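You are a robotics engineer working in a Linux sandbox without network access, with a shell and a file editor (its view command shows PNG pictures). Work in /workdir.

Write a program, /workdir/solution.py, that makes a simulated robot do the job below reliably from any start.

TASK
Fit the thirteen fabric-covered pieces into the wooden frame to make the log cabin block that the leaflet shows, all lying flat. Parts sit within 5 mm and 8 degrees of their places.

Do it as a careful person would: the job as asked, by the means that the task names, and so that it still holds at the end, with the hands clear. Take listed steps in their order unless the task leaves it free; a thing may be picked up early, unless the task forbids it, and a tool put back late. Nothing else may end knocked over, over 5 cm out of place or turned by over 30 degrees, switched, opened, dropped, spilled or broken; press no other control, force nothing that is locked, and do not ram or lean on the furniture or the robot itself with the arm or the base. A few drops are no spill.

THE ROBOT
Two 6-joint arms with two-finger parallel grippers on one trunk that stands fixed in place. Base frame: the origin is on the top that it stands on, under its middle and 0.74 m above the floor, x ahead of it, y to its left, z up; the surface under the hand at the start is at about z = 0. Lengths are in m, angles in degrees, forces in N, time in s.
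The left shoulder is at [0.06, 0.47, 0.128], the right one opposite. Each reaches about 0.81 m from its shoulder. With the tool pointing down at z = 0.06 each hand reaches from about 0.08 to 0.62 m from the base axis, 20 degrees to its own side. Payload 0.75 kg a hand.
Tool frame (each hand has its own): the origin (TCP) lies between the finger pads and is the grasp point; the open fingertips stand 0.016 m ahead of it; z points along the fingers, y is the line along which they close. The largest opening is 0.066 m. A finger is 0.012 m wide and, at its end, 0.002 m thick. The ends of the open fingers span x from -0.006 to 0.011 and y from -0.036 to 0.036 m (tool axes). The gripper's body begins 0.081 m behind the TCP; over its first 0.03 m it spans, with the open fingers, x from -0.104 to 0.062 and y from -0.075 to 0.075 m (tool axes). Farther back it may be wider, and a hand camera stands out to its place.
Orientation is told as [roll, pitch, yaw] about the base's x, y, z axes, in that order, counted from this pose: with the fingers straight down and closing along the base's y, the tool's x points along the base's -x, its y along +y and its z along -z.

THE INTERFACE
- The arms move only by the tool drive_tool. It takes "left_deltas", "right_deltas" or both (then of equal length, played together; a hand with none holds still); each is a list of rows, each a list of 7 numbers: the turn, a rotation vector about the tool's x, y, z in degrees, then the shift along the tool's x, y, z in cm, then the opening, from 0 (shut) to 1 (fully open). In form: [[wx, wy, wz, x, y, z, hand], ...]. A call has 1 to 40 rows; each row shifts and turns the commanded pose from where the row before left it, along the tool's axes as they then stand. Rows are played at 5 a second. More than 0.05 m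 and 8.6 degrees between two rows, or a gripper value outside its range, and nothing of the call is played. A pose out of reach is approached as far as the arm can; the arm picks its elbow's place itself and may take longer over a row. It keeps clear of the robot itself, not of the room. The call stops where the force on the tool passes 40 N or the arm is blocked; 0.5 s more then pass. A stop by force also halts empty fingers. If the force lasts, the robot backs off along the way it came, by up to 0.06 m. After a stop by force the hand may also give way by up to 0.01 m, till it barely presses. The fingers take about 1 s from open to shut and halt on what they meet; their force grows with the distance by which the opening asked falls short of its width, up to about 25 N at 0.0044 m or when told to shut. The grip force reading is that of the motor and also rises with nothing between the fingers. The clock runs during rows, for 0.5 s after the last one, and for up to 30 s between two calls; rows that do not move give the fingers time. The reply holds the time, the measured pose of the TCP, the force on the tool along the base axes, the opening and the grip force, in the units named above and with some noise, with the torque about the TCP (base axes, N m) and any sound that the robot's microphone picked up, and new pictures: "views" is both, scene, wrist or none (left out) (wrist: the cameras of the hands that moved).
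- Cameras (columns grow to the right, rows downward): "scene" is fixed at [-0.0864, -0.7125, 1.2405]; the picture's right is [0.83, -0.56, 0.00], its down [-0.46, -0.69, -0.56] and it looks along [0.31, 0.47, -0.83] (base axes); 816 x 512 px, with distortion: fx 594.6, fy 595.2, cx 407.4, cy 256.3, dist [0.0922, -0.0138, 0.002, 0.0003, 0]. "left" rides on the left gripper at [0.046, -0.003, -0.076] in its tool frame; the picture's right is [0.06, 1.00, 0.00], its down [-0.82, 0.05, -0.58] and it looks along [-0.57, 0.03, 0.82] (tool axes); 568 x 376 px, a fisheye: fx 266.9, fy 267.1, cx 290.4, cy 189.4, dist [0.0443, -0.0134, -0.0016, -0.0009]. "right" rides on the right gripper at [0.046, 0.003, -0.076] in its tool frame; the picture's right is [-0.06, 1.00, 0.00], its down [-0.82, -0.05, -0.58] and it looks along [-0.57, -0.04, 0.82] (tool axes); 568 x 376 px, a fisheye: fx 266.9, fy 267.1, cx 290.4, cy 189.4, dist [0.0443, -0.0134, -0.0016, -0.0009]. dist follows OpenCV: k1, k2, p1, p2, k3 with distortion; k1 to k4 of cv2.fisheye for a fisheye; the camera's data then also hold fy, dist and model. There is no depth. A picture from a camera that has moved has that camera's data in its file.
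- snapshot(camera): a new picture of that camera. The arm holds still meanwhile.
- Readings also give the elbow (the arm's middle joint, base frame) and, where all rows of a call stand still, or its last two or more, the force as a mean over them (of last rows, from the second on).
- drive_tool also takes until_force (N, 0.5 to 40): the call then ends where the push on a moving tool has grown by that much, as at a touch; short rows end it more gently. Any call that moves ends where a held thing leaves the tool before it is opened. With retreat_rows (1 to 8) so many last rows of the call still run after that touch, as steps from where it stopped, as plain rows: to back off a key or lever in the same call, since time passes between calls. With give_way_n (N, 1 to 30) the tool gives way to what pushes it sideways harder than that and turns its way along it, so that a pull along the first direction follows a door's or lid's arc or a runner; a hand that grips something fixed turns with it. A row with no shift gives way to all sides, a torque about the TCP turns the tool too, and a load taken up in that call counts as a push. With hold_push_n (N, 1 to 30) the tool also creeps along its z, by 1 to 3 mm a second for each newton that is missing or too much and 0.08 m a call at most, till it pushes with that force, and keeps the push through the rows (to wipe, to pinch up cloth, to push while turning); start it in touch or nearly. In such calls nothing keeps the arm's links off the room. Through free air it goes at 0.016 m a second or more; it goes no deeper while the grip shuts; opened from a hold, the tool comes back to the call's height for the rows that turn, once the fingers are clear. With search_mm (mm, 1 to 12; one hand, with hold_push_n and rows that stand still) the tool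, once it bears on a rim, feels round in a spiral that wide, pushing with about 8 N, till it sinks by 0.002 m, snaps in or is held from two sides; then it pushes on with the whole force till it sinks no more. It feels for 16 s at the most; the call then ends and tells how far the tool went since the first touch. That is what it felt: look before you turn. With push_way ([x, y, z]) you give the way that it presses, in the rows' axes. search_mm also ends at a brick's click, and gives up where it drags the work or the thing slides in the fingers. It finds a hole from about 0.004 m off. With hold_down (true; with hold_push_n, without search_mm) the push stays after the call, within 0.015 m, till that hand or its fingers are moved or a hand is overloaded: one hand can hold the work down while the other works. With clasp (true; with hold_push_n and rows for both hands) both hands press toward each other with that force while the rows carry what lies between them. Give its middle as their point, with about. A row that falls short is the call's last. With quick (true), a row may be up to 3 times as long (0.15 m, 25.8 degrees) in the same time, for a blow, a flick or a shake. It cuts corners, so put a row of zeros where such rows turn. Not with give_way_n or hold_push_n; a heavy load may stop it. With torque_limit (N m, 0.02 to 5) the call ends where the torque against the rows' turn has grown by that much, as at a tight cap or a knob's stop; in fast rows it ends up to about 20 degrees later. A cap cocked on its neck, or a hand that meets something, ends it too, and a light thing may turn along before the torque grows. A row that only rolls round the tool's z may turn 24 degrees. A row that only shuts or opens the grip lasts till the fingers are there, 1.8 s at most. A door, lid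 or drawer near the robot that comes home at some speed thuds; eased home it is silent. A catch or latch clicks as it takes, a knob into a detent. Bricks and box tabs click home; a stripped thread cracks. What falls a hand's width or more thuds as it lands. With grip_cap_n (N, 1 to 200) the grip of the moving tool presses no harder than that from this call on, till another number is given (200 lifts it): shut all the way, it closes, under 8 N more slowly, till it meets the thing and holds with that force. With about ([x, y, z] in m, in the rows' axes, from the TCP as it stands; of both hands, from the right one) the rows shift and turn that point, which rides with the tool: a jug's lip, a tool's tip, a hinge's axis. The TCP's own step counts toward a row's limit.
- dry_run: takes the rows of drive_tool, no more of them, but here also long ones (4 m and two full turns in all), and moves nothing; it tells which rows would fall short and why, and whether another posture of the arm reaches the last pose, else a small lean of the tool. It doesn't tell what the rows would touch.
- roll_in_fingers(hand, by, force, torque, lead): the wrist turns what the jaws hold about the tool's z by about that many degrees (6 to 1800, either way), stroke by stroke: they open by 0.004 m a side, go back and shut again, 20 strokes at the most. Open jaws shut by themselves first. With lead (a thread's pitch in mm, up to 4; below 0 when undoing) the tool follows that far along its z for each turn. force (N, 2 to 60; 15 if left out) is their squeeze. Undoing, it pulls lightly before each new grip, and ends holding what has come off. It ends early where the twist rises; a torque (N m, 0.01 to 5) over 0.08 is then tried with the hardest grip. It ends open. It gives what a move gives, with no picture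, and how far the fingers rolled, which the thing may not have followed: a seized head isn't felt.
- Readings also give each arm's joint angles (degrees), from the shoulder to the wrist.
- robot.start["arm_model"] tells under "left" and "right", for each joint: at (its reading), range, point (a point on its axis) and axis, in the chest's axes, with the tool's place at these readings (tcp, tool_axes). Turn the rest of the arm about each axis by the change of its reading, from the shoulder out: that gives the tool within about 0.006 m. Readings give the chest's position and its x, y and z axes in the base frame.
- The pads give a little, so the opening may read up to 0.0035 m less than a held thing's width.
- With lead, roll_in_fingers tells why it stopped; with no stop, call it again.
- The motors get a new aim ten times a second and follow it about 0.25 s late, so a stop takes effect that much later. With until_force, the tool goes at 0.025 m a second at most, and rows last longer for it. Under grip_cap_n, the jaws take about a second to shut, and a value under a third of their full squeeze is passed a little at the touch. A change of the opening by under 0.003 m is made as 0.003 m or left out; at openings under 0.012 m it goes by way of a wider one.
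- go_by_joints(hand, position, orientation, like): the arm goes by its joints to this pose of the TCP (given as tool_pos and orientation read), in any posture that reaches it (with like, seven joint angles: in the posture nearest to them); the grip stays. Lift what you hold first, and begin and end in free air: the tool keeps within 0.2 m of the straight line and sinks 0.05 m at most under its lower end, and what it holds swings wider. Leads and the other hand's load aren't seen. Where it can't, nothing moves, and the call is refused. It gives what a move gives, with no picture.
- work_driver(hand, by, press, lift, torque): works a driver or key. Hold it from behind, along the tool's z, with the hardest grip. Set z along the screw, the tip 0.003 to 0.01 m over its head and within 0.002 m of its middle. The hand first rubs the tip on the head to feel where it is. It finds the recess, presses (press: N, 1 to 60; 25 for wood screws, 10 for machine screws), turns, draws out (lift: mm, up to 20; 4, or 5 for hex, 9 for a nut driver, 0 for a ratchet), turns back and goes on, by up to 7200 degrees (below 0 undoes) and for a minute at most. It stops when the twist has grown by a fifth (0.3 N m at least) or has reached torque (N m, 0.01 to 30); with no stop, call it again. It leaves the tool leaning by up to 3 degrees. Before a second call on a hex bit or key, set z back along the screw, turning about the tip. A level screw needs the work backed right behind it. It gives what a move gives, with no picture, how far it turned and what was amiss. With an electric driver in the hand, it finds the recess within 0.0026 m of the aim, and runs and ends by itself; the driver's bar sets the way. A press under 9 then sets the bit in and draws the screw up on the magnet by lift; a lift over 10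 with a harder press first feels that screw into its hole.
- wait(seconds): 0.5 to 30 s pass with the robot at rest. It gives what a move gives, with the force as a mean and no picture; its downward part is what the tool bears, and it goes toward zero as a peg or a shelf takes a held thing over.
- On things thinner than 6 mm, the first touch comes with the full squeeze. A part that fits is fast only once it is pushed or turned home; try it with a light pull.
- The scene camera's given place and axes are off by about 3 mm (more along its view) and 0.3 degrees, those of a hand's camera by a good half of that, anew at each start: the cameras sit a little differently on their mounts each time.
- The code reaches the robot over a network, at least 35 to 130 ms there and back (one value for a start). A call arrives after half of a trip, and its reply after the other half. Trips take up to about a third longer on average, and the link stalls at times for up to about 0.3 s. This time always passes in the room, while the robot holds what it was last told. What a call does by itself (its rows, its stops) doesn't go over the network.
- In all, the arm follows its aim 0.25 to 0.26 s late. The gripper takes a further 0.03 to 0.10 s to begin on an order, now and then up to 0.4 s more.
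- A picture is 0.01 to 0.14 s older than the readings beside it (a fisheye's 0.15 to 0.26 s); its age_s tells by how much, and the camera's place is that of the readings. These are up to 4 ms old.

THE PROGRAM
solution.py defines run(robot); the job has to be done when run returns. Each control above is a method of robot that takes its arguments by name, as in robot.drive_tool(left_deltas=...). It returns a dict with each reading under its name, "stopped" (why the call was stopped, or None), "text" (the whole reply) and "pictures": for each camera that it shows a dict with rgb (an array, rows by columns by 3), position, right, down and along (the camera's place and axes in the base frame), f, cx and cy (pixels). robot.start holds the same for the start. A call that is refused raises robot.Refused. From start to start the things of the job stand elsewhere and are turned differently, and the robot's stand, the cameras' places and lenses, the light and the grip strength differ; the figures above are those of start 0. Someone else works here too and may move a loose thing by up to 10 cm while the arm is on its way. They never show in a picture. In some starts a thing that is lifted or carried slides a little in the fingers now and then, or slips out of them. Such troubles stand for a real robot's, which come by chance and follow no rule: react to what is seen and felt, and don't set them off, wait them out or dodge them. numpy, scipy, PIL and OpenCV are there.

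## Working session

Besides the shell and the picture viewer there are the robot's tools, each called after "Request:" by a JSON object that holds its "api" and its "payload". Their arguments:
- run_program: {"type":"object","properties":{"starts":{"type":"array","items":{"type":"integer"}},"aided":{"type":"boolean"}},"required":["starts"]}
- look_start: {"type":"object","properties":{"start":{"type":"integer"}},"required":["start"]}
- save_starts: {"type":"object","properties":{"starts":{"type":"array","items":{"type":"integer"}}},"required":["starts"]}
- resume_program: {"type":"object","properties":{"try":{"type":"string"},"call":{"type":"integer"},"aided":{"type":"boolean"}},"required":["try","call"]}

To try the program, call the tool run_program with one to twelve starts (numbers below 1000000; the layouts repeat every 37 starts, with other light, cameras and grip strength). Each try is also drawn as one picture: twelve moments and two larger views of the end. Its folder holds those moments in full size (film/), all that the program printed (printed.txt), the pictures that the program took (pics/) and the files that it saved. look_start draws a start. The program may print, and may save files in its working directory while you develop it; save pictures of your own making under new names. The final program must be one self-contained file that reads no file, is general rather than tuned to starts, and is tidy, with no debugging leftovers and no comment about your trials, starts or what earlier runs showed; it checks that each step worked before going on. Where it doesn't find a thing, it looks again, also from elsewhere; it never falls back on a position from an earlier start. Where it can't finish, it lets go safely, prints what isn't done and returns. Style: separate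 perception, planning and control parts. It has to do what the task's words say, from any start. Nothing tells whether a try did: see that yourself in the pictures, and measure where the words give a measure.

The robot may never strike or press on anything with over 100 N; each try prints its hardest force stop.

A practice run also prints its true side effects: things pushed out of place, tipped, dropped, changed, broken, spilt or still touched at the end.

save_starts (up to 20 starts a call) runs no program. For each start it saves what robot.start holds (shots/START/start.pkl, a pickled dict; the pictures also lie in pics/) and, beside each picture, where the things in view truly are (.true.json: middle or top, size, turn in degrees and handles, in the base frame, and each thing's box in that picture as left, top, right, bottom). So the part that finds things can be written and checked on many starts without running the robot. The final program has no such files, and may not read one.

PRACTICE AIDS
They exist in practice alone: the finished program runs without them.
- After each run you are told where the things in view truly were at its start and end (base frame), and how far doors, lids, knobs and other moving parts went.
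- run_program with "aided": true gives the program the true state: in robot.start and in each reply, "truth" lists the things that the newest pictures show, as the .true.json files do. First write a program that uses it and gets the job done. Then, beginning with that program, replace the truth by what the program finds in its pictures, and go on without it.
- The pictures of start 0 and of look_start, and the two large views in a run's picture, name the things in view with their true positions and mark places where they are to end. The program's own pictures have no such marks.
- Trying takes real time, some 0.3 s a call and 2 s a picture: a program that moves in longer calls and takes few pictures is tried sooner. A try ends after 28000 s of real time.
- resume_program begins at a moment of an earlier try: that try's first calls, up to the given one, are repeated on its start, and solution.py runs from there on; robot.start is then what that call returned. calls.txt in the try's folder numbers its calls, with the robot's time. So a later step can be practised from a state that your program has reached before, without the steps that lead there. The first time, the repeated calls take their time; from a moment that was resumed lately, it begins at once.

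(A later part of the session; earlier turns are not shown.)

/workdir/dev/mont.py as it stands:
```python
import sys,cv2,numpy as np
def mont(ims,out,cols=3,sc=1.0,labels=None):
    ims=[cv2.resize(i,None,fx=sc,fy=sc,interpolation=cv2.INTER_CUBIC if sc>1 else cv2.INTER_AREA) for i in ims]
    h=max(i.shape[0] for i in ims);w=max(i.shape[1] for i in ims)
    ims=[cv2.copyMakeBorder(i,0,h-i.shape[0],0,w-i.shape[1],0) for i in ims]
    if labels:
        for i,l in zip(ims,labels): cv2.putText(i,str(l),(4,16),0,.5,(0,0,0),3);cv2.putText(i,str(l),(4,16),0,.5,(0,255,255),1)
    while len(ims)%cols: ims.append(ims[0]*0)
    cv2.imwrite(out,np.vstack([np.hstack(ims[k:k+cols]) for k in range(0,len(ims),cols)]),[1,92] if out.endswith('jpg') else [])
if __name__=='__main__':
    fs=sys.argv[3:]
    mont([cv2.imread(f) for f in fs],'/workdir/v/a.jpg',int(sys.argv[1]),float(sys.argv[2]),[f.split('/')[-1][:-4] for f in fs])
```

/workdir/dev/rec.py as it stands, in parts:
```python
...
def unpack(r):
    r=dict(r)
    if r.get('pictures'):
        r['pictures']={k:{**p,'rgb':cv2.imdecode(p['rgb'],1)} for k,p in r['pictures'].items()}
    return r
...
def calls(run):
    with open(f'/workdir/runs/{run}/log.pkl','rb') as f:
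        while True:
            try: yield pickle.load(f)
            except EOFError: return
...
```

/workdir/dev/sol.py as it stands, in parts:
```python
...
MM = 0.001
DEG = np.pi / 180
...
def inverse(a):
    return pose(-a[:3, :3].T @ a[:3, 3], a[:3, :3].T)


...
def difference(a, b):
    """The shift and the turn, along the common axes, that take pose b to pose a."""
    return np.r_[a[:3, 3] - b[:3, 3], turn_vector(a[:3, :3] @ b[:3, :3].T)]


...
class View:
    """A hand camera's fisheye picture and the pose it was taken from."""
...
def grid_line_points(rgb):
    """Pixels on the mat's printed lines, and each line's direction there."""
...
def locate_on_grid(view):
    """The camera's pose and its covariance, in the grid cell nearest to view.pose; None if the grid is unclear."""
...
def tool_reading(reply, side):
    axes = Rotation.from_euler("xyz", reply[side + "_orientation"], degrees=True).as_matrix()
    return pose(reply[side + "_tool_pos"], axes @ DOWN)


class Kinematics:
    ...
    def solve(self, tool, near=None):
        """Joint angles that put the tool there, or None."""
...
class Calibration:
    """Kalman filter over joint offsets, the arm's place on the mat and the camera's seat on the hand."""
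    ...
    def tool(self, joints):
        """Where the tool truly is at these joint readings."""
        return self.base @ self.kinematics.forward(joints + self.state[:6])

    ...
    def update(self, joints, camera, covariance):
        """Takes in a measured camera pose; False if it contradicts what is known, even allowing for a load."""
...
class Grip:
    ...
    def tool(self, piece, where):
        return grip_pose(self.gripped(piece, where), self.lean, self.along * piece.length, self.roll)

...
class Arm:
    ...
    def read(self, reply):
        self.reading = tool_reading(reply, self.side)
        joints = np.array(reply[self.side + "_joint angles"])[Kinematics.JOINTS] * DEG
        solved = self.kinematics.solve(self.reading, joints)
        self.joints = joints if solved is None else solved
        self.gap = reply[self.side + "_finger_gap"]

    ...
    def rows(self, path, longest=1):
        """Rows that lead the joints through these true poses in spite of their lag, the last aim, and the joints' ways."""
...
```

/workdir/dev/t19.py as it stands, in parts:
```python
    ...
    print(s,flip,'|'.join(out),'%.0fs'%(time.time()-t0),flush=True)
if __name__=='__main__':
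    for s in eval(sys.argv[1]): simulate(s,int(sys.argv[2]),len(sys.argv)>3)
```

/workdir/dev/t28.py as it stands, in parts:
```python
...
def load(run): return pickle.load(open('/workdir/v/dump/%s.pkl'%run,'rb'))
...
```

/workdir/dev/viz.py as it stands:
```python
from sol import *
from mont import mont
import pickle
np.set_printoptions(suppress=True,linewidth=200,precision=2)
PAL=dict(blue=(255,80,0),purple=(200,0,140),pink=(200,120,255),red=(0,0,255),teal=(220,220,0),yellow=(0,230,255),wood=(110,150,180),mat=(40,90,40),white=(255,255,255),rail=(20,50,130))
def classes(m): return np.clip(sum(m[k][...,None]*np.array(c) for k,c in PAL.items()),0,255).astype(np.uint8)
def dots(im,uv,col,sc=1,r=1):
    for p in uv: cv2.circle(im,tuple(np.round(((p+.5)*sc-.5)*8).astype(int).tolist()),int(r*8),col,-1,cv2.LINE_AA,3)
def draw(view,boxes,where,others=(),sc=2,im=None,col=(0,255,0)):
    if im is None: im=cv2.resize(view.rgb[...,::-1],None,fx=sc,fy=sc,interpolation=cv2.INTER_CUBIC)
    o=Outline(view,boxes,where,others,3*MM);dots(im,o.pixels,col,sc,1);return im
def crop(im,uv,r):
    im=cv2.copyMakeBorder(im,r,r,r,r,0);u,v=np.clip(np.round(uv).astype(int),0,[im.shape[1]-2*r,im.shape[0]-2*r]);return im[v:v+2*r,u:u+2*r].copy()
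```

View /workdir/v/a.jpg

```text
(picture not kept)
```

```bash
cd /workdir; cat src/e_model.py; cat src/c_colour.py
```

```text
# ---------------------------------------------------------------------------
# Arm model: kinematics, and the difference between readings and truth
# ---------------------------------------------------------------------------

DOWN = np.diag([-1.0, 1.0, -1.0])


def tool_reading(reply, side):
    axes = Rotation.from_euler("xyz", reply[side + "_orientation"], degrees=True).as_matrix()
    return pose(reply[side + "_tool_pos"], axes @ DOWN)


class Kinematics:
    JOINTS = [0, 1, 3, 4, 5, 6]

    def __init__(self, start, side):
        model = start["arm_model"][side]
        chest = pose(start["chest position"], np.array(start["chest axes"]).T)
        self.sign = 1 if side == "left" else -1
        self.rest = np.array(model["at"])[self.JOINTS] * DEG
        self.limits = np.array(model["range"])[self.JOINTS] * DEG
        self.points = transform(chest, model["point"])[self.JOINTS]
        self.axes = unit(np.array(model["axis"])[self.JOINTS] @ chest[:3, :3].T)
        tool = chest @ pose(model["tcp"], np.array(model["tool_axes"]).T)
        self.tool = pose(tool[:3, 3], Rotation.from_matrix(tool[:3, :3]).as_matrix())
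        self.wrist = transform(inverse(self.tool), self.points[4])
        self.span = np.linalg.norm(np.diff(self.points[[1, 2, 4]], axis=0), axis=1).sum()

    def chain(self, joints):
        """The tool's pose, and a point on and the direction of each joint's axis."""
        total, points, axes = np.eye(4), [], []
        for point, axis, angle in zip(self.points, self.axes, joints - self.rest):
            points.append(transform(total, point))
            axes.append(total[:3, :3] @ axis)
            turned = turn(axis * angle)
            total = total @ pose(point - turned @ point, turned)
        return total @ self.tool, np.array(points), np.array(axes)

    def forward(self, joints):
        return self.chain(joints)[0]

    def guess(self, tool):
        ahead, left, _ = transform(tool, self.wrist) - self.points[0]
        heading = np.arctan2(-self.sign * left, ahead)
        roll = wrapped(heading + self.sign * (yaw_of(tool) - np.pi))
        return np.array([heading, 0.3, 1.3, 0, 1.4, roll])

    def wrist_roll(self, tool):
        """The tool's yaw from the arm's heading, counted the way round that the last joint goes."""
        rough, solved = self.guess(tool)[5], self.solve(tool)
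        return rough if solved is None else solved[5] + wrapped(rough - solved[5])

    def solve(self, tool, near=None):
        """Joint angles that put the tool there, or None."""
        if np.linalg.norm(transform(tool, self.wrist) - self.points[1]) > self.span:
            return None
        joints = self.guess(tool) if near is None else np.array(near)
        for _ in range(25):
            reached, points, axes = self.chain(joints)
            miss = difference(tool, reached)
            if np.abs(miss).max() < 1e-6:
                return wrapped(joints) if near is None else joints
            slope = np.c_[np.cross(axes, reached[:3, 3] - points), axes]
            joints += np.clip(np.linalg.solve(slope @ slope.T + 1e-7 * np.eye(6), slope @ miss), -0.4, 0.4)
        return None


class Calibration:
    """Kalman filter over joint offsets, the arm's place on the mat and the camera's seat on the hand."""

    PRIOR = np.r_[np.array([0.5, 0.25, 0.3, 2, 2, 2]) * DEG,
                  np.array([12, 12, 0.3]) * MM, np.full(3, 0.2 * DEG),
                  np.full(3, 1.5 * MM), np.full(3, 0.2 * DEG)]
    DRIFT = np.array([0.04, 0.04, 0.04, 0.12, 0.12, 0.06]) * DEG
    NOISE = np.r_[np.full(3, 0.15 * MM), np.full(3, 0.04 * DEG)]

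    def __init__(self, kinematics, mount):
        self.kinematics, self.given_mount = kinematics, mount
        self.state = np.zeros(len(self.PRIOR))
        self.covariance = np.diag(self.PRIOR ** 2)
        self.last_joints = None

    @property
    def base(self):
        foot = self.kinematics.points[0]
        return nudged(pose(foot), self.state[6:12]) @ pose(-foot)

    @property
    def mount(self):
        return nudged(self.given_mount, self.state[12:])

    def tool(self, joints):
        """Where the tool truly is at these joint readings."""
        return self.base @ self.kinematics.forward(joints + self.state[:6])

    def joints(self, tool, near=None):
        """The joint readings at which the tool is truly there, or None."""
        offsets = self.state[:6]
        joints = self.kinematics.solve(inverse(self.base) @ tool, None if near is None else near + offsets)
        return None if joints is None else joints - offsets

    def slope(self, joints):
        tool, points, axes = self.kinematics.chain(joints + self.state[:6])
        camera = (tool @ self.mount)[:3, 3]
        zero, eye = np.zeros((3, 3)), np.eye(3)
        lever = np.cross(eye, camera - points[0]).T
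        return np.block([[np.cross(axes, camera - points).T, eye, lever, tool[:3, :3], zero],
                         [axes.T, zero, eye, zero, tool[:3, :3]]])

    def update(self, joints, camera, covariance):
        """Takes in a measured camera pose; False if it contradicts what is known, even allowing for a load."""
        travel = 0 if self.last_joints is None else np.abs(joints - self.last_joints).max()
        self.last_joints, before = joints, self.state
        for drift, limit in ((np.clip(travel / (20 * DEG), 0.3, 1), 30), (10, 60)):
            known = self.covariance + np.diag(np.r_[self.DRIFT ** 2 * drift, np.zeros(12)])
            for _ in range(3):
                slope = self.slope(joints)
                miss = difference(camera, self.tool(joints) @ self.mount) + slope @ (self.state - before)
                weight = np.linalg.inv(slope @ known @ slope.T + covariance + np.diag(self.NOISE ** 2))
                gain = known @ slope.T @ weight
                self.state = before + gain @ miss
            if miss @ weight @ miss < limit:
                self.covariance = known - gain @ slope @ known
                return True
            self.state = before
        self.covariance[:6, :6] += np.diag(self.DRIFT ** 2) * 4
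        return False

    def shift_origin(self, shift):
        self.state[6:9] += shift
# ---------------------------------------------------------------------------
# Perception: materials and outlines
# ---------------------------------------------------------------------------

# Hue and its tolerance in degrees, and the least saturation, in log chroma about white.
HUES = {"blue": (127, 18, 0.19), "purple": (58, 9, 0.3), "pink": (31, 18, 0.12), "red": (1, 10, 0.2),
        "teal": (180, 14, 0.13), "yellow": (-85, 16, 0.37), "wood": (-77, 34, 0.11), "rail": (-29, 14, 0.16),
        "mat": (-140, 26, 0.2)}
WHITE_IN_PRINT = ("pink", "teal", "red")
WHITE_OVER_MAT = np.array([0.29, 0.0, 0.18])


def ramp(value, zero, one):
    return np.clip((value - zero) / (one - zero), 0, 1).astype(np.float32)


def mat_colour(rgb):
    """The mat's log colour, which serves as the camera's white balance; None if too little of it shows."""
    mat = mat_mask(rgb)
    return np.median(np.log(rgb[mat] + 4.0), 0) if mat.sum() > 4000 else None


def material_maps(rgb, mat):
    """For each material, how much each pixel looks like it, from 0 to 1."""
    log = np.log(cv2.GaussianBlur(rgb.astype(np.float32), (0, 0), 0.7) + 4) - mat.astype(np.float32)
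    light = log.mean(-1)
    red, green, blue = np.moveaxis(log - WHITE_OVER_MAT.astype(np.float32), -1, 0)
    saturation, hue = np.hypot(red - green, blue - green), np.arctan2(blue - green, red - green) / DEG
    lit = ramp(light, -1.3, -0.9)
    maps = {name: lit * ramp(saturation, 0.7 * least, 1.3 * least) * ramp(np.abs(wrapped(hue - aim, 360)), width + 3, width - 3)
            for name, (aim, width, least) in HUES.items()}
    maps["white"] = ramp(saturation + 0.04 * ramp(light, 0.1, 0.4), 0.16, 0.1) * ramp(light, -0.35, 0.05)
    maps["wood"] *= 1 - maps["yellow"]
    maps["ground"], maps["light"] = np.maximum(maps["mat"], maps["wood"]), 1.5 * light
    return maps


@dataclass
class Box:
    pose: np.ndarray
    size: np.ndarray
    material: str

    def edge_points(self, spacing):
        """Points along the twelve edges, and the edges' directions."""
        points, ways = [], []
        for axis in range(3):
            length = self.size[axis] - 5 * MM
            steps = np.linspace(-length / 2, length / 2, max(2, round(length / spacing) + 1))
            for signs in itertools.product((-0.5, 0.5), repeat=2):
                middle = np.insert(signs, axis, 0) * self.size
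                points.append(middle + np.outer(steps, np.eye(3)[axis]))
                ways.append(np.tile(np.eye(3)[axis], (len(steps), 1)))
        return transform(self.pose, np.vstack(points)), np.vstack(ways) @ self.pose[:3, :3].T

    def entry(self, origin, rays):
        """How far each ray goes before it enters the box (infinite if it misses), and the axis of that face."""
        origin, rays = transform(inverse(self.pose), origin), rays @ self.pose[:3, :3] + 1e-12
        first, second = (-self.size / 2 - origin) / rays, (self.size / 2 - origin) / rays
        near, leave = np.minimum(first, second), np.maximum(first, second).min(-1)
        enter = near.max(-1)
        return np.where((enter < leave) & (enter > 0), enter, np.inf), near.argmax(-1)

    def distance(self, points):
        outside = np.abs(transform(inverse(self.pose), points)) - self.size / 2
        return np.linalg.norm(np.maximum(outside, 0), axis=-1) + np.minimum(outside.max(-1), 0)

    def ground_distance(self, points):
        """The distance as seen from above, for a box that lies about level."""
        return self.distance(points * (1, 1, 0) + Z * self.pose[2, 3])

    def placed(self, parent):
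        return Box(parent @ self.pose, self.size, self.material)


def cast(view, pixels, boxes):
    """The material first met behind each pixel, whether its face points up, and its distance."""
    rays = view.rays(pixels)
    material, upward, distance = np.full(len(rays), "ground", "U8"), np.zeros(len(rays)), np.full(len(rays), 9.0)
    for box in boxes:
        reach, face = box.entry(view.pose[:3, 3], rays)
        nearer = reach < distance
        material[nearer], upward[nearer], distance[nearer] = box.material, np.abs(box.pose[2, face[nearer]]), reach[nearer]
    return material, upward > 0.7, distance


class Outline:
    """The borders between materials, and the creases, that a group of boxes would show in a view."""

    def __init__(self, view, boxes, where, others, spacing):
        self.view = view
        boxes = [box.placed(where) for box in boxes]
        points, ways = (np.vstack(part) for part in zip(*(box.edge_points(spacing) for box in boxes)))
        pixels = view.project(points)
        normals = unit(view.project(points + ways * MM) - pixels)[:, ::-1] * (1, -1)
        probes = pixels + np.array([0, -0.5, 0.5, -3.5, 3.5])[:, None, None] * normals
        material, top, distance = (part.reshape(5, -1) for part in cast(view, probes.reshape(-1, 2), [*boxes, *others]))
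        seen = view.shows(pixels) & (distance[0] > np.linalg.norm(points - view.pose[:3, 3], axis=1) - MM)
        border = material[1] != material[2]
        keep = seen & (border | (top[1] != top[2])) & (material[1:3] == material[3:]).all(0)
        self.trust = np.where((top[1:3] != top[3:]).any(0), 0.1, np.where(border & (top[1] | top[2]), 1, 0.4))[keep]
        self.sides = np.where(border, material[1:3], np.where(top[1:3], "light", ""))[:, keep].T
        points, self.pixels, self.normals = points[keep], pixels[keep], normals[keep]
        moves = [transform(nudged(where, step) @ inverse(where), points) for step in np.eye(6) * 1e-5]
        self.slope = np.array([((view.project(move) - self.pixels) * self.normals).sum(1) for move in moves]).T / 1e-5

    def across(self, offsets):
        return self.pixels[:, None] + self.normals[:, None] * offsets[:, None]

    def step_profile(self, reach, width):
        """For each point and whole-pixel offset, how well the materials change there as they should."""
        pixels = self.across(np.arange(-reach - width + 0.5, reach + width))
        maps, before = self.view.materials, np.zeros(pixels.shape[:2], np.float32)
        white = sample(maps["white"], pixels)
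        for names, sign in zip(self.sides.T, (1, -1)):
            for name in set(names) - {""}:
                rows = names == name
                likeness = sample(maps[name], pixels[rows])
                before[rows] += sign * (np.maximum(likeness, 0.6 * white[rows]) if name in WHITE_IN_PRINT else likeness)
        total = np.pad(np.cumsum(before, 1), ((0, 0), (1, 0)))
        return np.clip((2 * total[:, width:-width] - total[:, :-2 * width] - total[:, 2 * width:]) / width, -0.5, 1)

    def measure(self):
        """For each point: the offset of the sharpest change of colour, its weight, its say, and whether it is as foretold."""
        steps = np.arange(-3, 3.1, 0.5)
        colours = sample(self.view.smooth, self.across(steps))
        change = colours[:, -3:].mean(1) - colours[:, :3].mean(1)
        rate = np.einsum("nkc,nc->nk", colours[:, 2:] - colours[:, :-2], unit(change))
        rate = np.maximum(rate - 0.5 * rate.max(1, keepdims=True), 0) + 1e-6
        offsets = rate @ steps[1:-1] / rate.sum(1)
        match = ramp(self.step_profile(1, 3).max(1), 0.05, 0.4)
        weight = self.trust * match * ramp(np.linalg.norm(change, axis=1), 10, 40)
        return offsets, weight, self.trust, (match > 0.5) & (np.abs(offsets) < 1.2)


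@dataclass
class Fit:
    pose: np.ndarray
    covariance: np.ndarray
    quality: float
    support: float
    likeness: float = 0.0


def search_outlines(outlines, spread, offset, rng):
    """The step that best lays the outlines on the pictures' borders, by the cross-entropy method."""
    reach, prior = 24, np.linalg.inv(spread)
    profile = np.vstack([outline.step_profile(reach, 4) for outline in outlines])
    slope, trust = np.vstack([outline.slope for outline in outlines]), np.concatenate([outline.trust for outline in outlines])
    mean, scatter, index = offset, spread * 1.5, np.arange(len(slope))
    for _ in range(7):
        steps = mean + rng.standard_normal((1200, 6)) @ np.linalg.cholesky(scatter).T
        column = np.clip(np.rint(steps @ slope.T) + reach, 0, 2 * reach).astype(int)
        score = 80 * profile[index, column] @ trust / trust.sum() - 0.5 * (((steps - offset) @ prior) * (steps - offset)).sum(1)
        best = steps[np.argsort(-score)[:40]]
        mean, scatter = best.mean(0), 1.3 * np.cov(best.T) + 1e-3 * spread
    return mean


def on_table(shift, angle):
    """The spread of a thing that stands flat on the table."""
    return [shift, shift, 0.2 * MM, 0.1 * DEG, 0.1 * DEG, angle]


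def fit_boxes(views, boxes, guess, spread, others=(), spacing=2.5 * MM):
    """Fits the pose of a rigid group of boxes. spread: the guess's deviations along its own axes."""
    own_axes = np.kron(np.eye(2), guess[:3, :3])
    spread = own_axes @ np.diag(np.square(spread)) @ own_axes.T
    prior, rng, where = np.linalg.inv(spread), np.random.default_rng(0), guess
    for scale in (None, None, 2.0, 1.0, 0.7, 0.7):
        around = [box.placed(where @ inverse(guess)) for box in others]
        outlines = [Outline(view, boxes, where, around, spacing) for view in views]
        outlines = [outline for outline in outlines if len(outline.trust) >= 8]
        if not outlines:
            return Fit(guess, spread, 0.0, 0)
        if scale is None:
            where = nudged(where, search_outlines(outlines, spread, difference(guess, where), rng))
            continue
        offsets, weight, say, agrees = (np.concatenate(part) for part in zip(*(outline.measure() for outline in outlines)))
        slope = np.vstack([outline.slope for outline in outlines])
        weighted = slope.T * 2 * weight / (1 + (offsets / scale) ** 2)
        covariance = np.linalg.inv(weighted @ slope + prior)
        where = nudged(where, covariance @ (weighted @ offsets + prior @ difference(guess, where)))
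    return Fit(where, covariance, say @ agrees / max(say.sum(), 10), weight @ agrees)


# ---------------------------------------------------------------------------
# Perception: the fabrics' prints
# ---------------------------------------------------------------------------

def top_print(view, box):
    """The fine pattern on a box's top as from straight above, with shadows played down, and where the view shows it."""
    x, y = (np.arange(1.5 * MM - half, half - 1.5 * MM, 0.7 * MM) for half in box.size[:2] / 2)
    pixels = view.project(transform(box.pose, np.stack(np.broadcast_arrays(x[None], y[:, None], box.size[2] / 2), -1)))
    colour, shown = np.log(sample(view.smooth, pixels) + 20), view.shows(pixels).astype(np.float32)
    colour = (colour - 0.65 * colour.mean(-1, keepdims=True)) * shown[..., None]
    fine, coarse = (cv2.GaussianBlur(colour, (0, 0), width) / (cv2.GaussianBlur(shown, (0, 0), width)[..., None] + 1e-6) for width in (1, 3))
    return fine - coarse, cv2.erode(shown, np.ones((3, 3), np.uint8)) > 0


def match_prints(prints_of, box, spread, starts):
    """Moves a box until the two prints that prints_of(box) gives agree. Returns their likeness and its pose.

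    It begins at the best of the starts. These and the spread are steps of its top along its own axes.
    """
    top, free = pose(Z * box.size[2] / 2), np.flatnonzero(spread)
    probes = np.diag(np.r_[np.full(3, 0.25 * MM), DEG, np.full(2, 0.4 * MM / box.size[0])])[free]
    prior = np.diag(np.asarray(spread)[free] ** -2)

    def moved(step):
        return box.pose @ top @ pose(step[:3], turn(step[3:])) @ inverse(top)

    def compare(step, seen=None):
        (first, in_first), (second, in_second) = prints_of(replace(box, pose=moved(step)))
        seen = in_first & in_second if seen is None else seen
        return unit(first[seen].ravel()) - unit(second[seen].ravel()), seen

    def likeness(step):
        miss, seen = compare(step)
        return float(1 - miss @ miss / 2) * min(1, seen.sum() / 200)

    start = np.array(max(starts, key=likeness), float)
    step = start.copy()
    for _ in range(7):
        miss, seen = compare(step)
        slope = np.array([(compare(step + probe, seen)[0] - compare(step - probe, seen)[0]) / (2 * probe.sum()) for probe in probes])
        weighted = slope * seen.sum() / 50 / (miss @ miss + 0.02)
        step[free] -= np.linalg.solve(weighted @ slope.T + prior, weighted @ miss + prior @ (step - start)[free])
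    return likeness(step), moved(step)


def match_top(views, box, roll, pitch):
    """Raises a box, and tilts it by about so much, until two views agree on its top. Returns their likeness and its pose."""
    tilt = min(2 * pitch, 10 * MM / box.size[0])
    starts = itertools.product([0], [0], np.arange(-8, 23, 2) * MM, [0], (0, -tilt, tilt) if box.size[0] > 2 * CELL else [0], [0])
    likeness, where = match_prints(lambda moved: [top_print(view, moved) for view in views], box, [0, 0, 5 * MM, roll, pitch, 0], starts)
    return likeness, where @ pose(-Z * PADDING)


def track_print(view, box, known, spread):
    """Lays a box's known print on what a view shows near it. Returns their likeness and its pose."""
    starts = itertools.product(np.arange(-4, 4.1, 4 / 3) * MM, np.array([0, -4, 4]) / 3 * MM, *[[0]] * 4)
    return match_prints(lambda moved: (known, top_print(view, moved)), box, spread, starts)
```

```bash
cd /workdir/dev; cat > t50.py <<'E'
"""Replays only the calibration; dumps grid points per snapshot."""
import sys,rec,pickle
from viz import *
import sol
def dump(run):
    out=[];it=rec.calls(run);st=rec.unpack(next(it)[2]);last=st
    for side in('left','right'): out.append((0,side,{k:v for k,v in st.items() if k not in('pictures','truth')},{k:v for k,v in st['pictures'][side].items() if k!='rgb'},grid_line_points(st['pictures'][side]['rgb'])))
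    rd={'left':st,'right':st}
    for n,(name,kw,r) in enumerate(it,1):
        if isinstance(r,str): continue
        if name=='drive_tool': rd['left' if 'left_deltas' in kw else 'right']=r
        if name=='snapshot':
            side=kw['camera'];p=rec.unpack(r)['pictures'][side]
            out.append((n,side,{k:v for k,v in rd[side].items() if k not in('pictures','truth')},{k:v for k,v in p.items() if k!='rgb'},grid_line_points(p['rgb'])))
    pickle.dump(out,open('/workdir/v/grid_%s.pkl'%run,'wb'))
for run in sys.argv[1:]: dump(run)
E
time (python3 t50.py $(ls ../runs | grep -E '^015'| head -6)  016_start11 016_start12 & python3 t50.py $(ls ../runs | grep -E '^016' | tail -8); wait)
cat > t51.py <<'E'
import sys,pickle,glob
from viz import *
import sol
Z0=np.zeros((4,4,3),np.uint8)
def replay(f,locate=None,verbose=False):
    D=pickle.load(open(f,'rb'));st=D[0][2];K={s:Kinematics(st,s) for s in('left','right')};C={};rows=[]
    for n,side,r,p,pts in D:
        v=View({**p,'rgb':Z0});k=K[side]
        if side not in C: C[side]=Calibration(k,inverse(tool_reading(st,side))@v.pose)
        c=C[side];j=k.solve(tool_reading(r,side),np.array(r[side+'_joint angles'])[k.JOINTS]*DEG)
        pred=v.pose=c.tool(j)@c.mount;sol.grid_line_points=lambda rgb:pts
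        loc=locate_on_grid(v) if locate is None else locate(v,c,j)
        ok=loc is not None and c.update(j,*loc)
        t0=pred@inverse(c.mount);t1=c.tool(j)
        rows.append(dict(run=f[-15:-4],n=n,side=side,np=len(pts[0]),ok=ok,loc=loc is not None,inn=difference(loc[0],pred) if loc else np.zeros(6),sd=np.sqrt(np.diag(loc[1])) if loc else np.zeros(6),move=difference(t1,t0),z=t0[2,3],tool=t1))
    return rows
if __name__=='__main__':
    R=[r for f in sorted(glob.glob('/workdir/v/grid_*.pkl')) for r in replay(f) if r['n']>40]
    pickle.dump(R,open('/workdir/v/rows.pkl','wb'))
    for lo,hi in((0,150),(150,200),(200,300),(300,400),(400,600),(600,900),(900,1500),(1500,1e9)):
        S=[r for r in R if lo<=r['np']<hi];m=np.array([np.linalg.norm(r['move'][:3]) for r in S if r['ok']]+[0])/MM
        print(lo,len(S),'loc',sum(r['loc'] for r in S),'ok',sum(r['ok'] for r in S),'move',np.percentile(m,[50,90,99,100]))
    for r in R:
        if np.linalg.norm(r['move'][:3])>3.5*MM: print(r['run'],r['n'],r['side'],r['np'],'z%.0f'%(r['z']/MM),'inn',np.r_[r['inn'][:3]/MM,r['inn'][3:]/DEG].round(1),'sd',np.r_[r['sd'][:3]/MM,r['sd'][3:]/DEG].round(1),'move',(r['move'][:3]/MM).round(1))
E
time python3 t51.py
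```

```text
real	0m58.056s
user	1m43.666s
sys	0m6.861s
Traceback (most recent call last):
  File "/workdir/dev/t51.py", line 18, in <module>
    R=[r for f in sorted(glob.glob('/workdir/v/grid_*.pkl')) for r in replay(f) if r['n']>40]
                                                                      ~~~~~~^^^
  File "/workdir/dev/t51.py", line 6, in replay
    D=pickle.load(open(f,'rb'));st=D[0][2];K={s:Kinematics(st,s) for s in('left','right')};C={};rows=[]
                                                ~~~~~~~~~~^^^^^^
  File "/workdir/dev/sol.py", line 922, in __init__
    model = start["arm_model"][side]
            ~~~~~^^^^^^^^^^^^^
IndexError: only integers, slices (`:`), ellipsis (`...`), numpy.newaxis (`None`) and integer or boolean arrays are valid indices

real	0m0.290s
user	0m0.429s
sys	0m0.034s
```

```bash
cd /workdir/dev; sed -i 's/grid_\*.pkl/grid_01*.pkl/' t51.py; time python3 t51.py
```

```text
Traceback (most recent call last):
  File "/workdir/dev/t51.py", line 18, in <module>
    R=[r for f in sorted(glob.glob('/workdir/v/grid_01*.pkl')) for r in replay(f) if r['n']>40]
                                                                        ~~~~~~^^^
  File "/workdir/dev/t51.py", line 6, in replay
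    D=pickle.load(open(f,'rb'));st=D[0][2];K={s:Kinematics(st,s) for s in('left','right')};C={};rows=[]
                                                ~~~~~~~~~~^^^^^^
  File "/workdir/dev/sol.py", line 922, in __init__
    model = start["arm_model"][side]
            ~~~~~^^^^^^^^^^^^^
IndexError: only integers, slices (`:`), ellipsis (`...`), numpy.newaxis (`None`) and integer or boolean arrays are valid indices

real	0m0.258s
user	0m0.407s
sys	0m0.040s
```

```bash
cd /workdir/dev; ls -la ../v/grid*; python3 -c "
import pickle
D=pickle.load(open('../v/grid_016_start18.pkl','rb'));print(type(D[0][2]),D[0][2].keys(),type(D[0][2]['arm_model']))"
```

```text
-rw-r--r-- 1 agent agent   707780 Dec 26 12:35 ../v/grid0.jpg
-rw-r--r-- 1 agent agent   715474 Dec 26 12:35 ../v/grid1.jpg
-rw-r--r-- 1 agent agent   689555 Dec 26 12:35 ../v/grid2.jpg
-rw-r--r-- 1 agent agent   648157 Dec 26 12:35 ../v/grid3.jpg
-rw-r--r-- 1 agent agent    44595 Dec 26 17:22 ../v/grid_014_start56.pkl
-rw-r--r-- 1 agent agent  8659303 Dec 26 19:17 ../v/grid_015_start39.pkl
-rw-r--r-- 1 agent agent  7353705 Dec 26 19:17 ../v/grid_015_start40.pkl
-rw-r--r-- 1 agent agent 11502442 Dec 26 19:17 ../v/grid_015_start41.pkl
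-rw-r--r-- 1 agent agent  9650609 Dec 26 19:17 ../v/grid_015_start44.pkl
-rw-r--r-- 1 agent agent  9529263 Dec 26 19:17 ../v/grid_015_start45.pkl
-rw-r--r-- 1 agent agent 10363153 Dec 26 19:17 ../v/grid_015_start59.pkl
-rw-r--r-- 1 agent agent  8837987 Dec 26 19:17 ../v/grid_016_start11.pkl
-rw-r--r-- 1 agent agent 10816303 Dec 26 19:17 ../v/grid_016_start12.pkl
-rw-r--r-- 1 agent agent  9227464 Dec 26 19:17 ../v/grid_016_start14.pkl
-rw-r--r-- 1 agent agent  8435407 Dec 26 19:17 ../v/grid_016_start16.pkl
-rw-r--r-- 1 agent agent 10777638 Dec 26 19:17 ../v/grid_016_start17.pkl
-rw-r--r-- 1 agent agent 10520237 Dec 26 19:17 ../v/grid_016_start18.pkl
-rw-r--r-- 1 agent agent  8350364 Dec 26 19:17 ../v/grid_016_start21.pkl
-rw-r--r-- 1 agent agent  7602232 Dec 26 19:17 ../v/grid_016_start23.pkl
-rw-r--r-- 1 agent agent  7549399 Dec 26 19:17 ../v/grid_016_start24.pkl
-rw-r--r-- 1 agent agent  6996960 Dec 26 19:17 ../v/grid_016_start41.pkl
<class 'dict'> dict_keys(['stopped', 'text', 'clock', 'left_tool_pos', 'left_orientation', 'left_force', 'left_moment', 'left_finger_gap', 'left_gripper_force', 'left_joint angles', 'left_elbow', 'right_tool_pos', 'right_orientation', 'right_force', 'right_moment', 'right_finger_gap', 'right_gripper_force', 'right_joint angles', 'right_elbow', 'chest position', 'chest axes', 'arm_model']) <class 'dict'>
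```

```bash
cd /workdir/dev; rm ../v/grid_014_start56.pkl; time python3 t51.py
```

```text
0 20 loc 2 ok 2 move [0.13 0.36 0.42 0.42]
150 8 loc 5 ok 4 move [0.12 5.35 8.36 8.7 ]
200 36 loc 35 ok 34 move [ 0.21  4.28 10.72 13.32]
300 73 loc 72 ok 70 move [0.26 0.66 4.16 4.2 ]
400 168 loc 167 ok 167 move [ 0.28  0.71  3.95 10.65]
600 340 loc 340 ok 338 move [0.31 0.74 2.06 2.54]
900 758 loc 757 ok 757 move [0.31 0.89 2.33 3.14]
1500 1102 loc 1099 ok 1099 move [0.31 0.89 2.39 9.02]
015_start40 322 right 179 z79 inn [ -0.3 -12.2  -0.7  -0.1  -0.2  -0.4] sd [ 5.6 12.   8.5  4.2  2.5  3. ] move [ 1.2 -8.5 -1.7]
015_start40 325 right 1640 z91 inn [-3.4  4.8  1.3  2.1  0.4  0.2] sd [0.2 0.3 0.1 0.1 0.  0. ] move [-4.   7.5  3. ]
015_start41 116 right 2141 z97 inn [ 3.1  3.4 -0.5  0.1  0.2  0. ] sd [0.2 0.2 0.1 0.1 0.  0. ] move [ 2.7  3.4 -0.3]
015_start45 673 right 262 z81 inn [-3.3  9.8 -8.2 -0.7 -2.1 -0.7] sd [2.2 4.4 0.8 0.9 0.4 0.8] move [ 2.3  3.3 -4. ]
015_start45 689 right 564 z108 inn [-1.9 -3.1  4.3 -0.6  0.6 -0.1] sd [0.3 0.5 0.2 0.1 0.1 0. ] move [-2.7 -3.5  3.7]
016_start11 42 left 1957 z97 inn [ 1.2  3.9  0.  -0.1 -0.1  0.1] sd [0.2 0.2 0.2 0.  0.1 0. ] move [ 1.4  3.7 -0.1]
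016_start12 115 right 2430 z97 inn [-2.8 -3.1 -0.5 -0.   0.4 -0.1] sd [0.1 0.1 0.1 0.  0.  0. ] move [-3.3 -3.1 -0.5]
016_start14 41 left 2136 z98 inn [-1.3 -3.8 -0.1 -0.2 -0.2  0. ] sd [0.2 0.1 0.1 0.  0.  0. ] move [-1.1 -4.  -0.2]
016_start14 534 left 211 z48 inn [  0.8   2.2 -15.3   3.5   0.    0.1] sd [9.6 4.4 6.6 2.1 4.1 2. ] move [-1.9  1.  -4.3]
016_start14 536 left 387 z71 inn [ 0.9  0.3  4.1 -0.9 -0.3  0.6] sd [0.8 1.5 0.7 0.4 0.3 0.1] move [ 1.5 -0.6  3.9]
016_start14 550 left 262 z48 inn [  1.    0.7 -14.5   3.7   0.1   0.2] sd [5.9 3.3 4.5 1.6 1.8 1.4] move [-1.4  0.9 -3.4]
016_start14 566 left 239 z48 inn [  0.8   0.8 -14.6   3.8  -0.1   0.2] sd [7.7 4.5 5.5 2.  3.2 1.6] move [-1.7  1.3 -4.1]
016_start14 568 left 373 z72 inn [ 1.5 -0.5  4.4 -0.8 -0.   0.8] sd [0.8 1.9 0.8 0.5 0.3 0.2] move [ 1.5 -0.7  3.8]
016_start16 110 right 2253 z98 inn [-2.3 -2.6 -0.5 -0.1 -0.1 -0.1] sd [0.1 0.2 0.1 0.  0.  0. ] move [-2.1 -2.8 -0.5]
016_start18 102 left 3514 z97 inn [-0.6  5.3  0.9 -0.5 -0.3 -0. ] sd [0.2 0.1 0.1 0.  0.1 0. ] move [-0.2  4.5  0.8]
016_start18 512 right 230 z84 inn [  1.1 -11.6 -10.6  -1.3  -1.6  -0.5] sd [6.2 7.8 3.3 1.5 2.  1.6] move [  3.3 -10.4  -7.7]
016_start18 538 right 571 z218 inn [-2.2  6.2  6.2  2.4 -1.   0.1] sd [1.3 0.7 0.4 0.1 0.2 0. ] move [0.1 8.4 6.5]
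016_start41 135 right 1674 z97 inn [ 3.6  2.3 -0.2  0.2  0.1 -0. ] sd [0.2 0.2 0.1 0.  0.  0. ] move [ 3.4  2.5 -0.1]
real	0m27.788s
user	0m27.891s
sys	0m0.076s
```

```bash
cd /workdir/dev; python3 - <<'E'
from viz import *
R=pickle.load(open('/workdir/v/rows.pkl','rb'))
for lo,hi in((0,.5),(.5,1),(1,1.5),(1.5,2),(2,3),(3,4),(4,99)):
    S=[r for r in R if r['loc'] and lo<=r['sd'][:3].max()/MM<hi]
    print(lo,len(S),sum(r['ok'] for r in S),'inn',np.percentile([np.linalg.norm(r['inn'][:3])/MM for r in S],[50,90,99,100]),'move',np.percentile([np.linalg.norm(r['move'][:3])/MM for r in S],[50,90,99,100]),'np',np.percentile([r['np'] for r in S],[0,50,100]))
for r in R:
    if r['loc'] and not r['ok']: print(r['run'],r['n'],r['side'],r['np'],'z%.0f'%(r['z']/MM),'inn',np.r_[r['inn'][:3]/MM,r['inn'][3:]/DEG].round(1),'sd',np.r_[r['sd'][:3]/MM,r['sd'][3:]/DEG].round(1))
E
```

```text
0 1893 1892 inn [0.63 1.56 3.27 6.04] move [0.31 0.89 2.36 9.02] np [ 527. 1652. 4542.]
0.5 340 339 inn [1.01 2.44 4.66 5.61] move [0.32 0.76 2.13 5.76] np [ 359.  742. 2088.]
1 83 83 inn [ 1.36  4.1   9.59 11.92] move [ 0.32  1.17  4.42 10.65] np [364. 547. 919.]
1.5 44 44 inn [1.27 3.96 6.04 6.25] move [0.27 0.68 4.17 4.2 ] np [306. 452. 659.]
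2 35 34 inn [ 1.62  3.2  10.7  13.12] move [0.22 0.4  0.47 0.47] np [297. 374. 565.]
3 21 20 inn [ 2.65  6.02  9.38 10.14] move [0.21 0.47 0.53 0.54] np [260. 358. 460.]
4 59 58 inn [ 4.   13.04 15.62 15.81] move [ 0.29  1.52 10.64 13.32] np [139. 277. 584.]
015_start59 560 left 183 z48 inn [  -2.8    9.4   83.5 -119.4    0.6   -0.8] sd [569.1 466.7 251.7  15.9  10.   43. ]
016_start17 251 right 732 z69 inn [-1.2 -4.   1.9  1.7 -0.5 -0. ] sd [0.4 0.6 0.5 0.2 0.1 0.1]
016_start17 390 right 812 z47 inn [-1.9 -2.   2.4  1.1 -0.7  0.2] sd [0.3 0.5 0.3 0.1 0.1 0.1]
016_start18 497 right 312 z92 inn [-0.9 -8.7 -9.8 -2.3 -1.1 -0.2] sd [1.7 2.6 2.4 0.5 0.7 0.4]
016_start18 499 right 230 z68 inn [ -3.7  -6.4 -11.6  -2.3  -3.   -2. ] sd [2.6 7.5 2.4 1.5 0.7 1.1]
016_start18 515 right 332 z92 inn [-3.8  5.9  7.3  3.2 -0.5  1. ] sd [1.6 3.6 1.  0.5 0.4 0.6]
```

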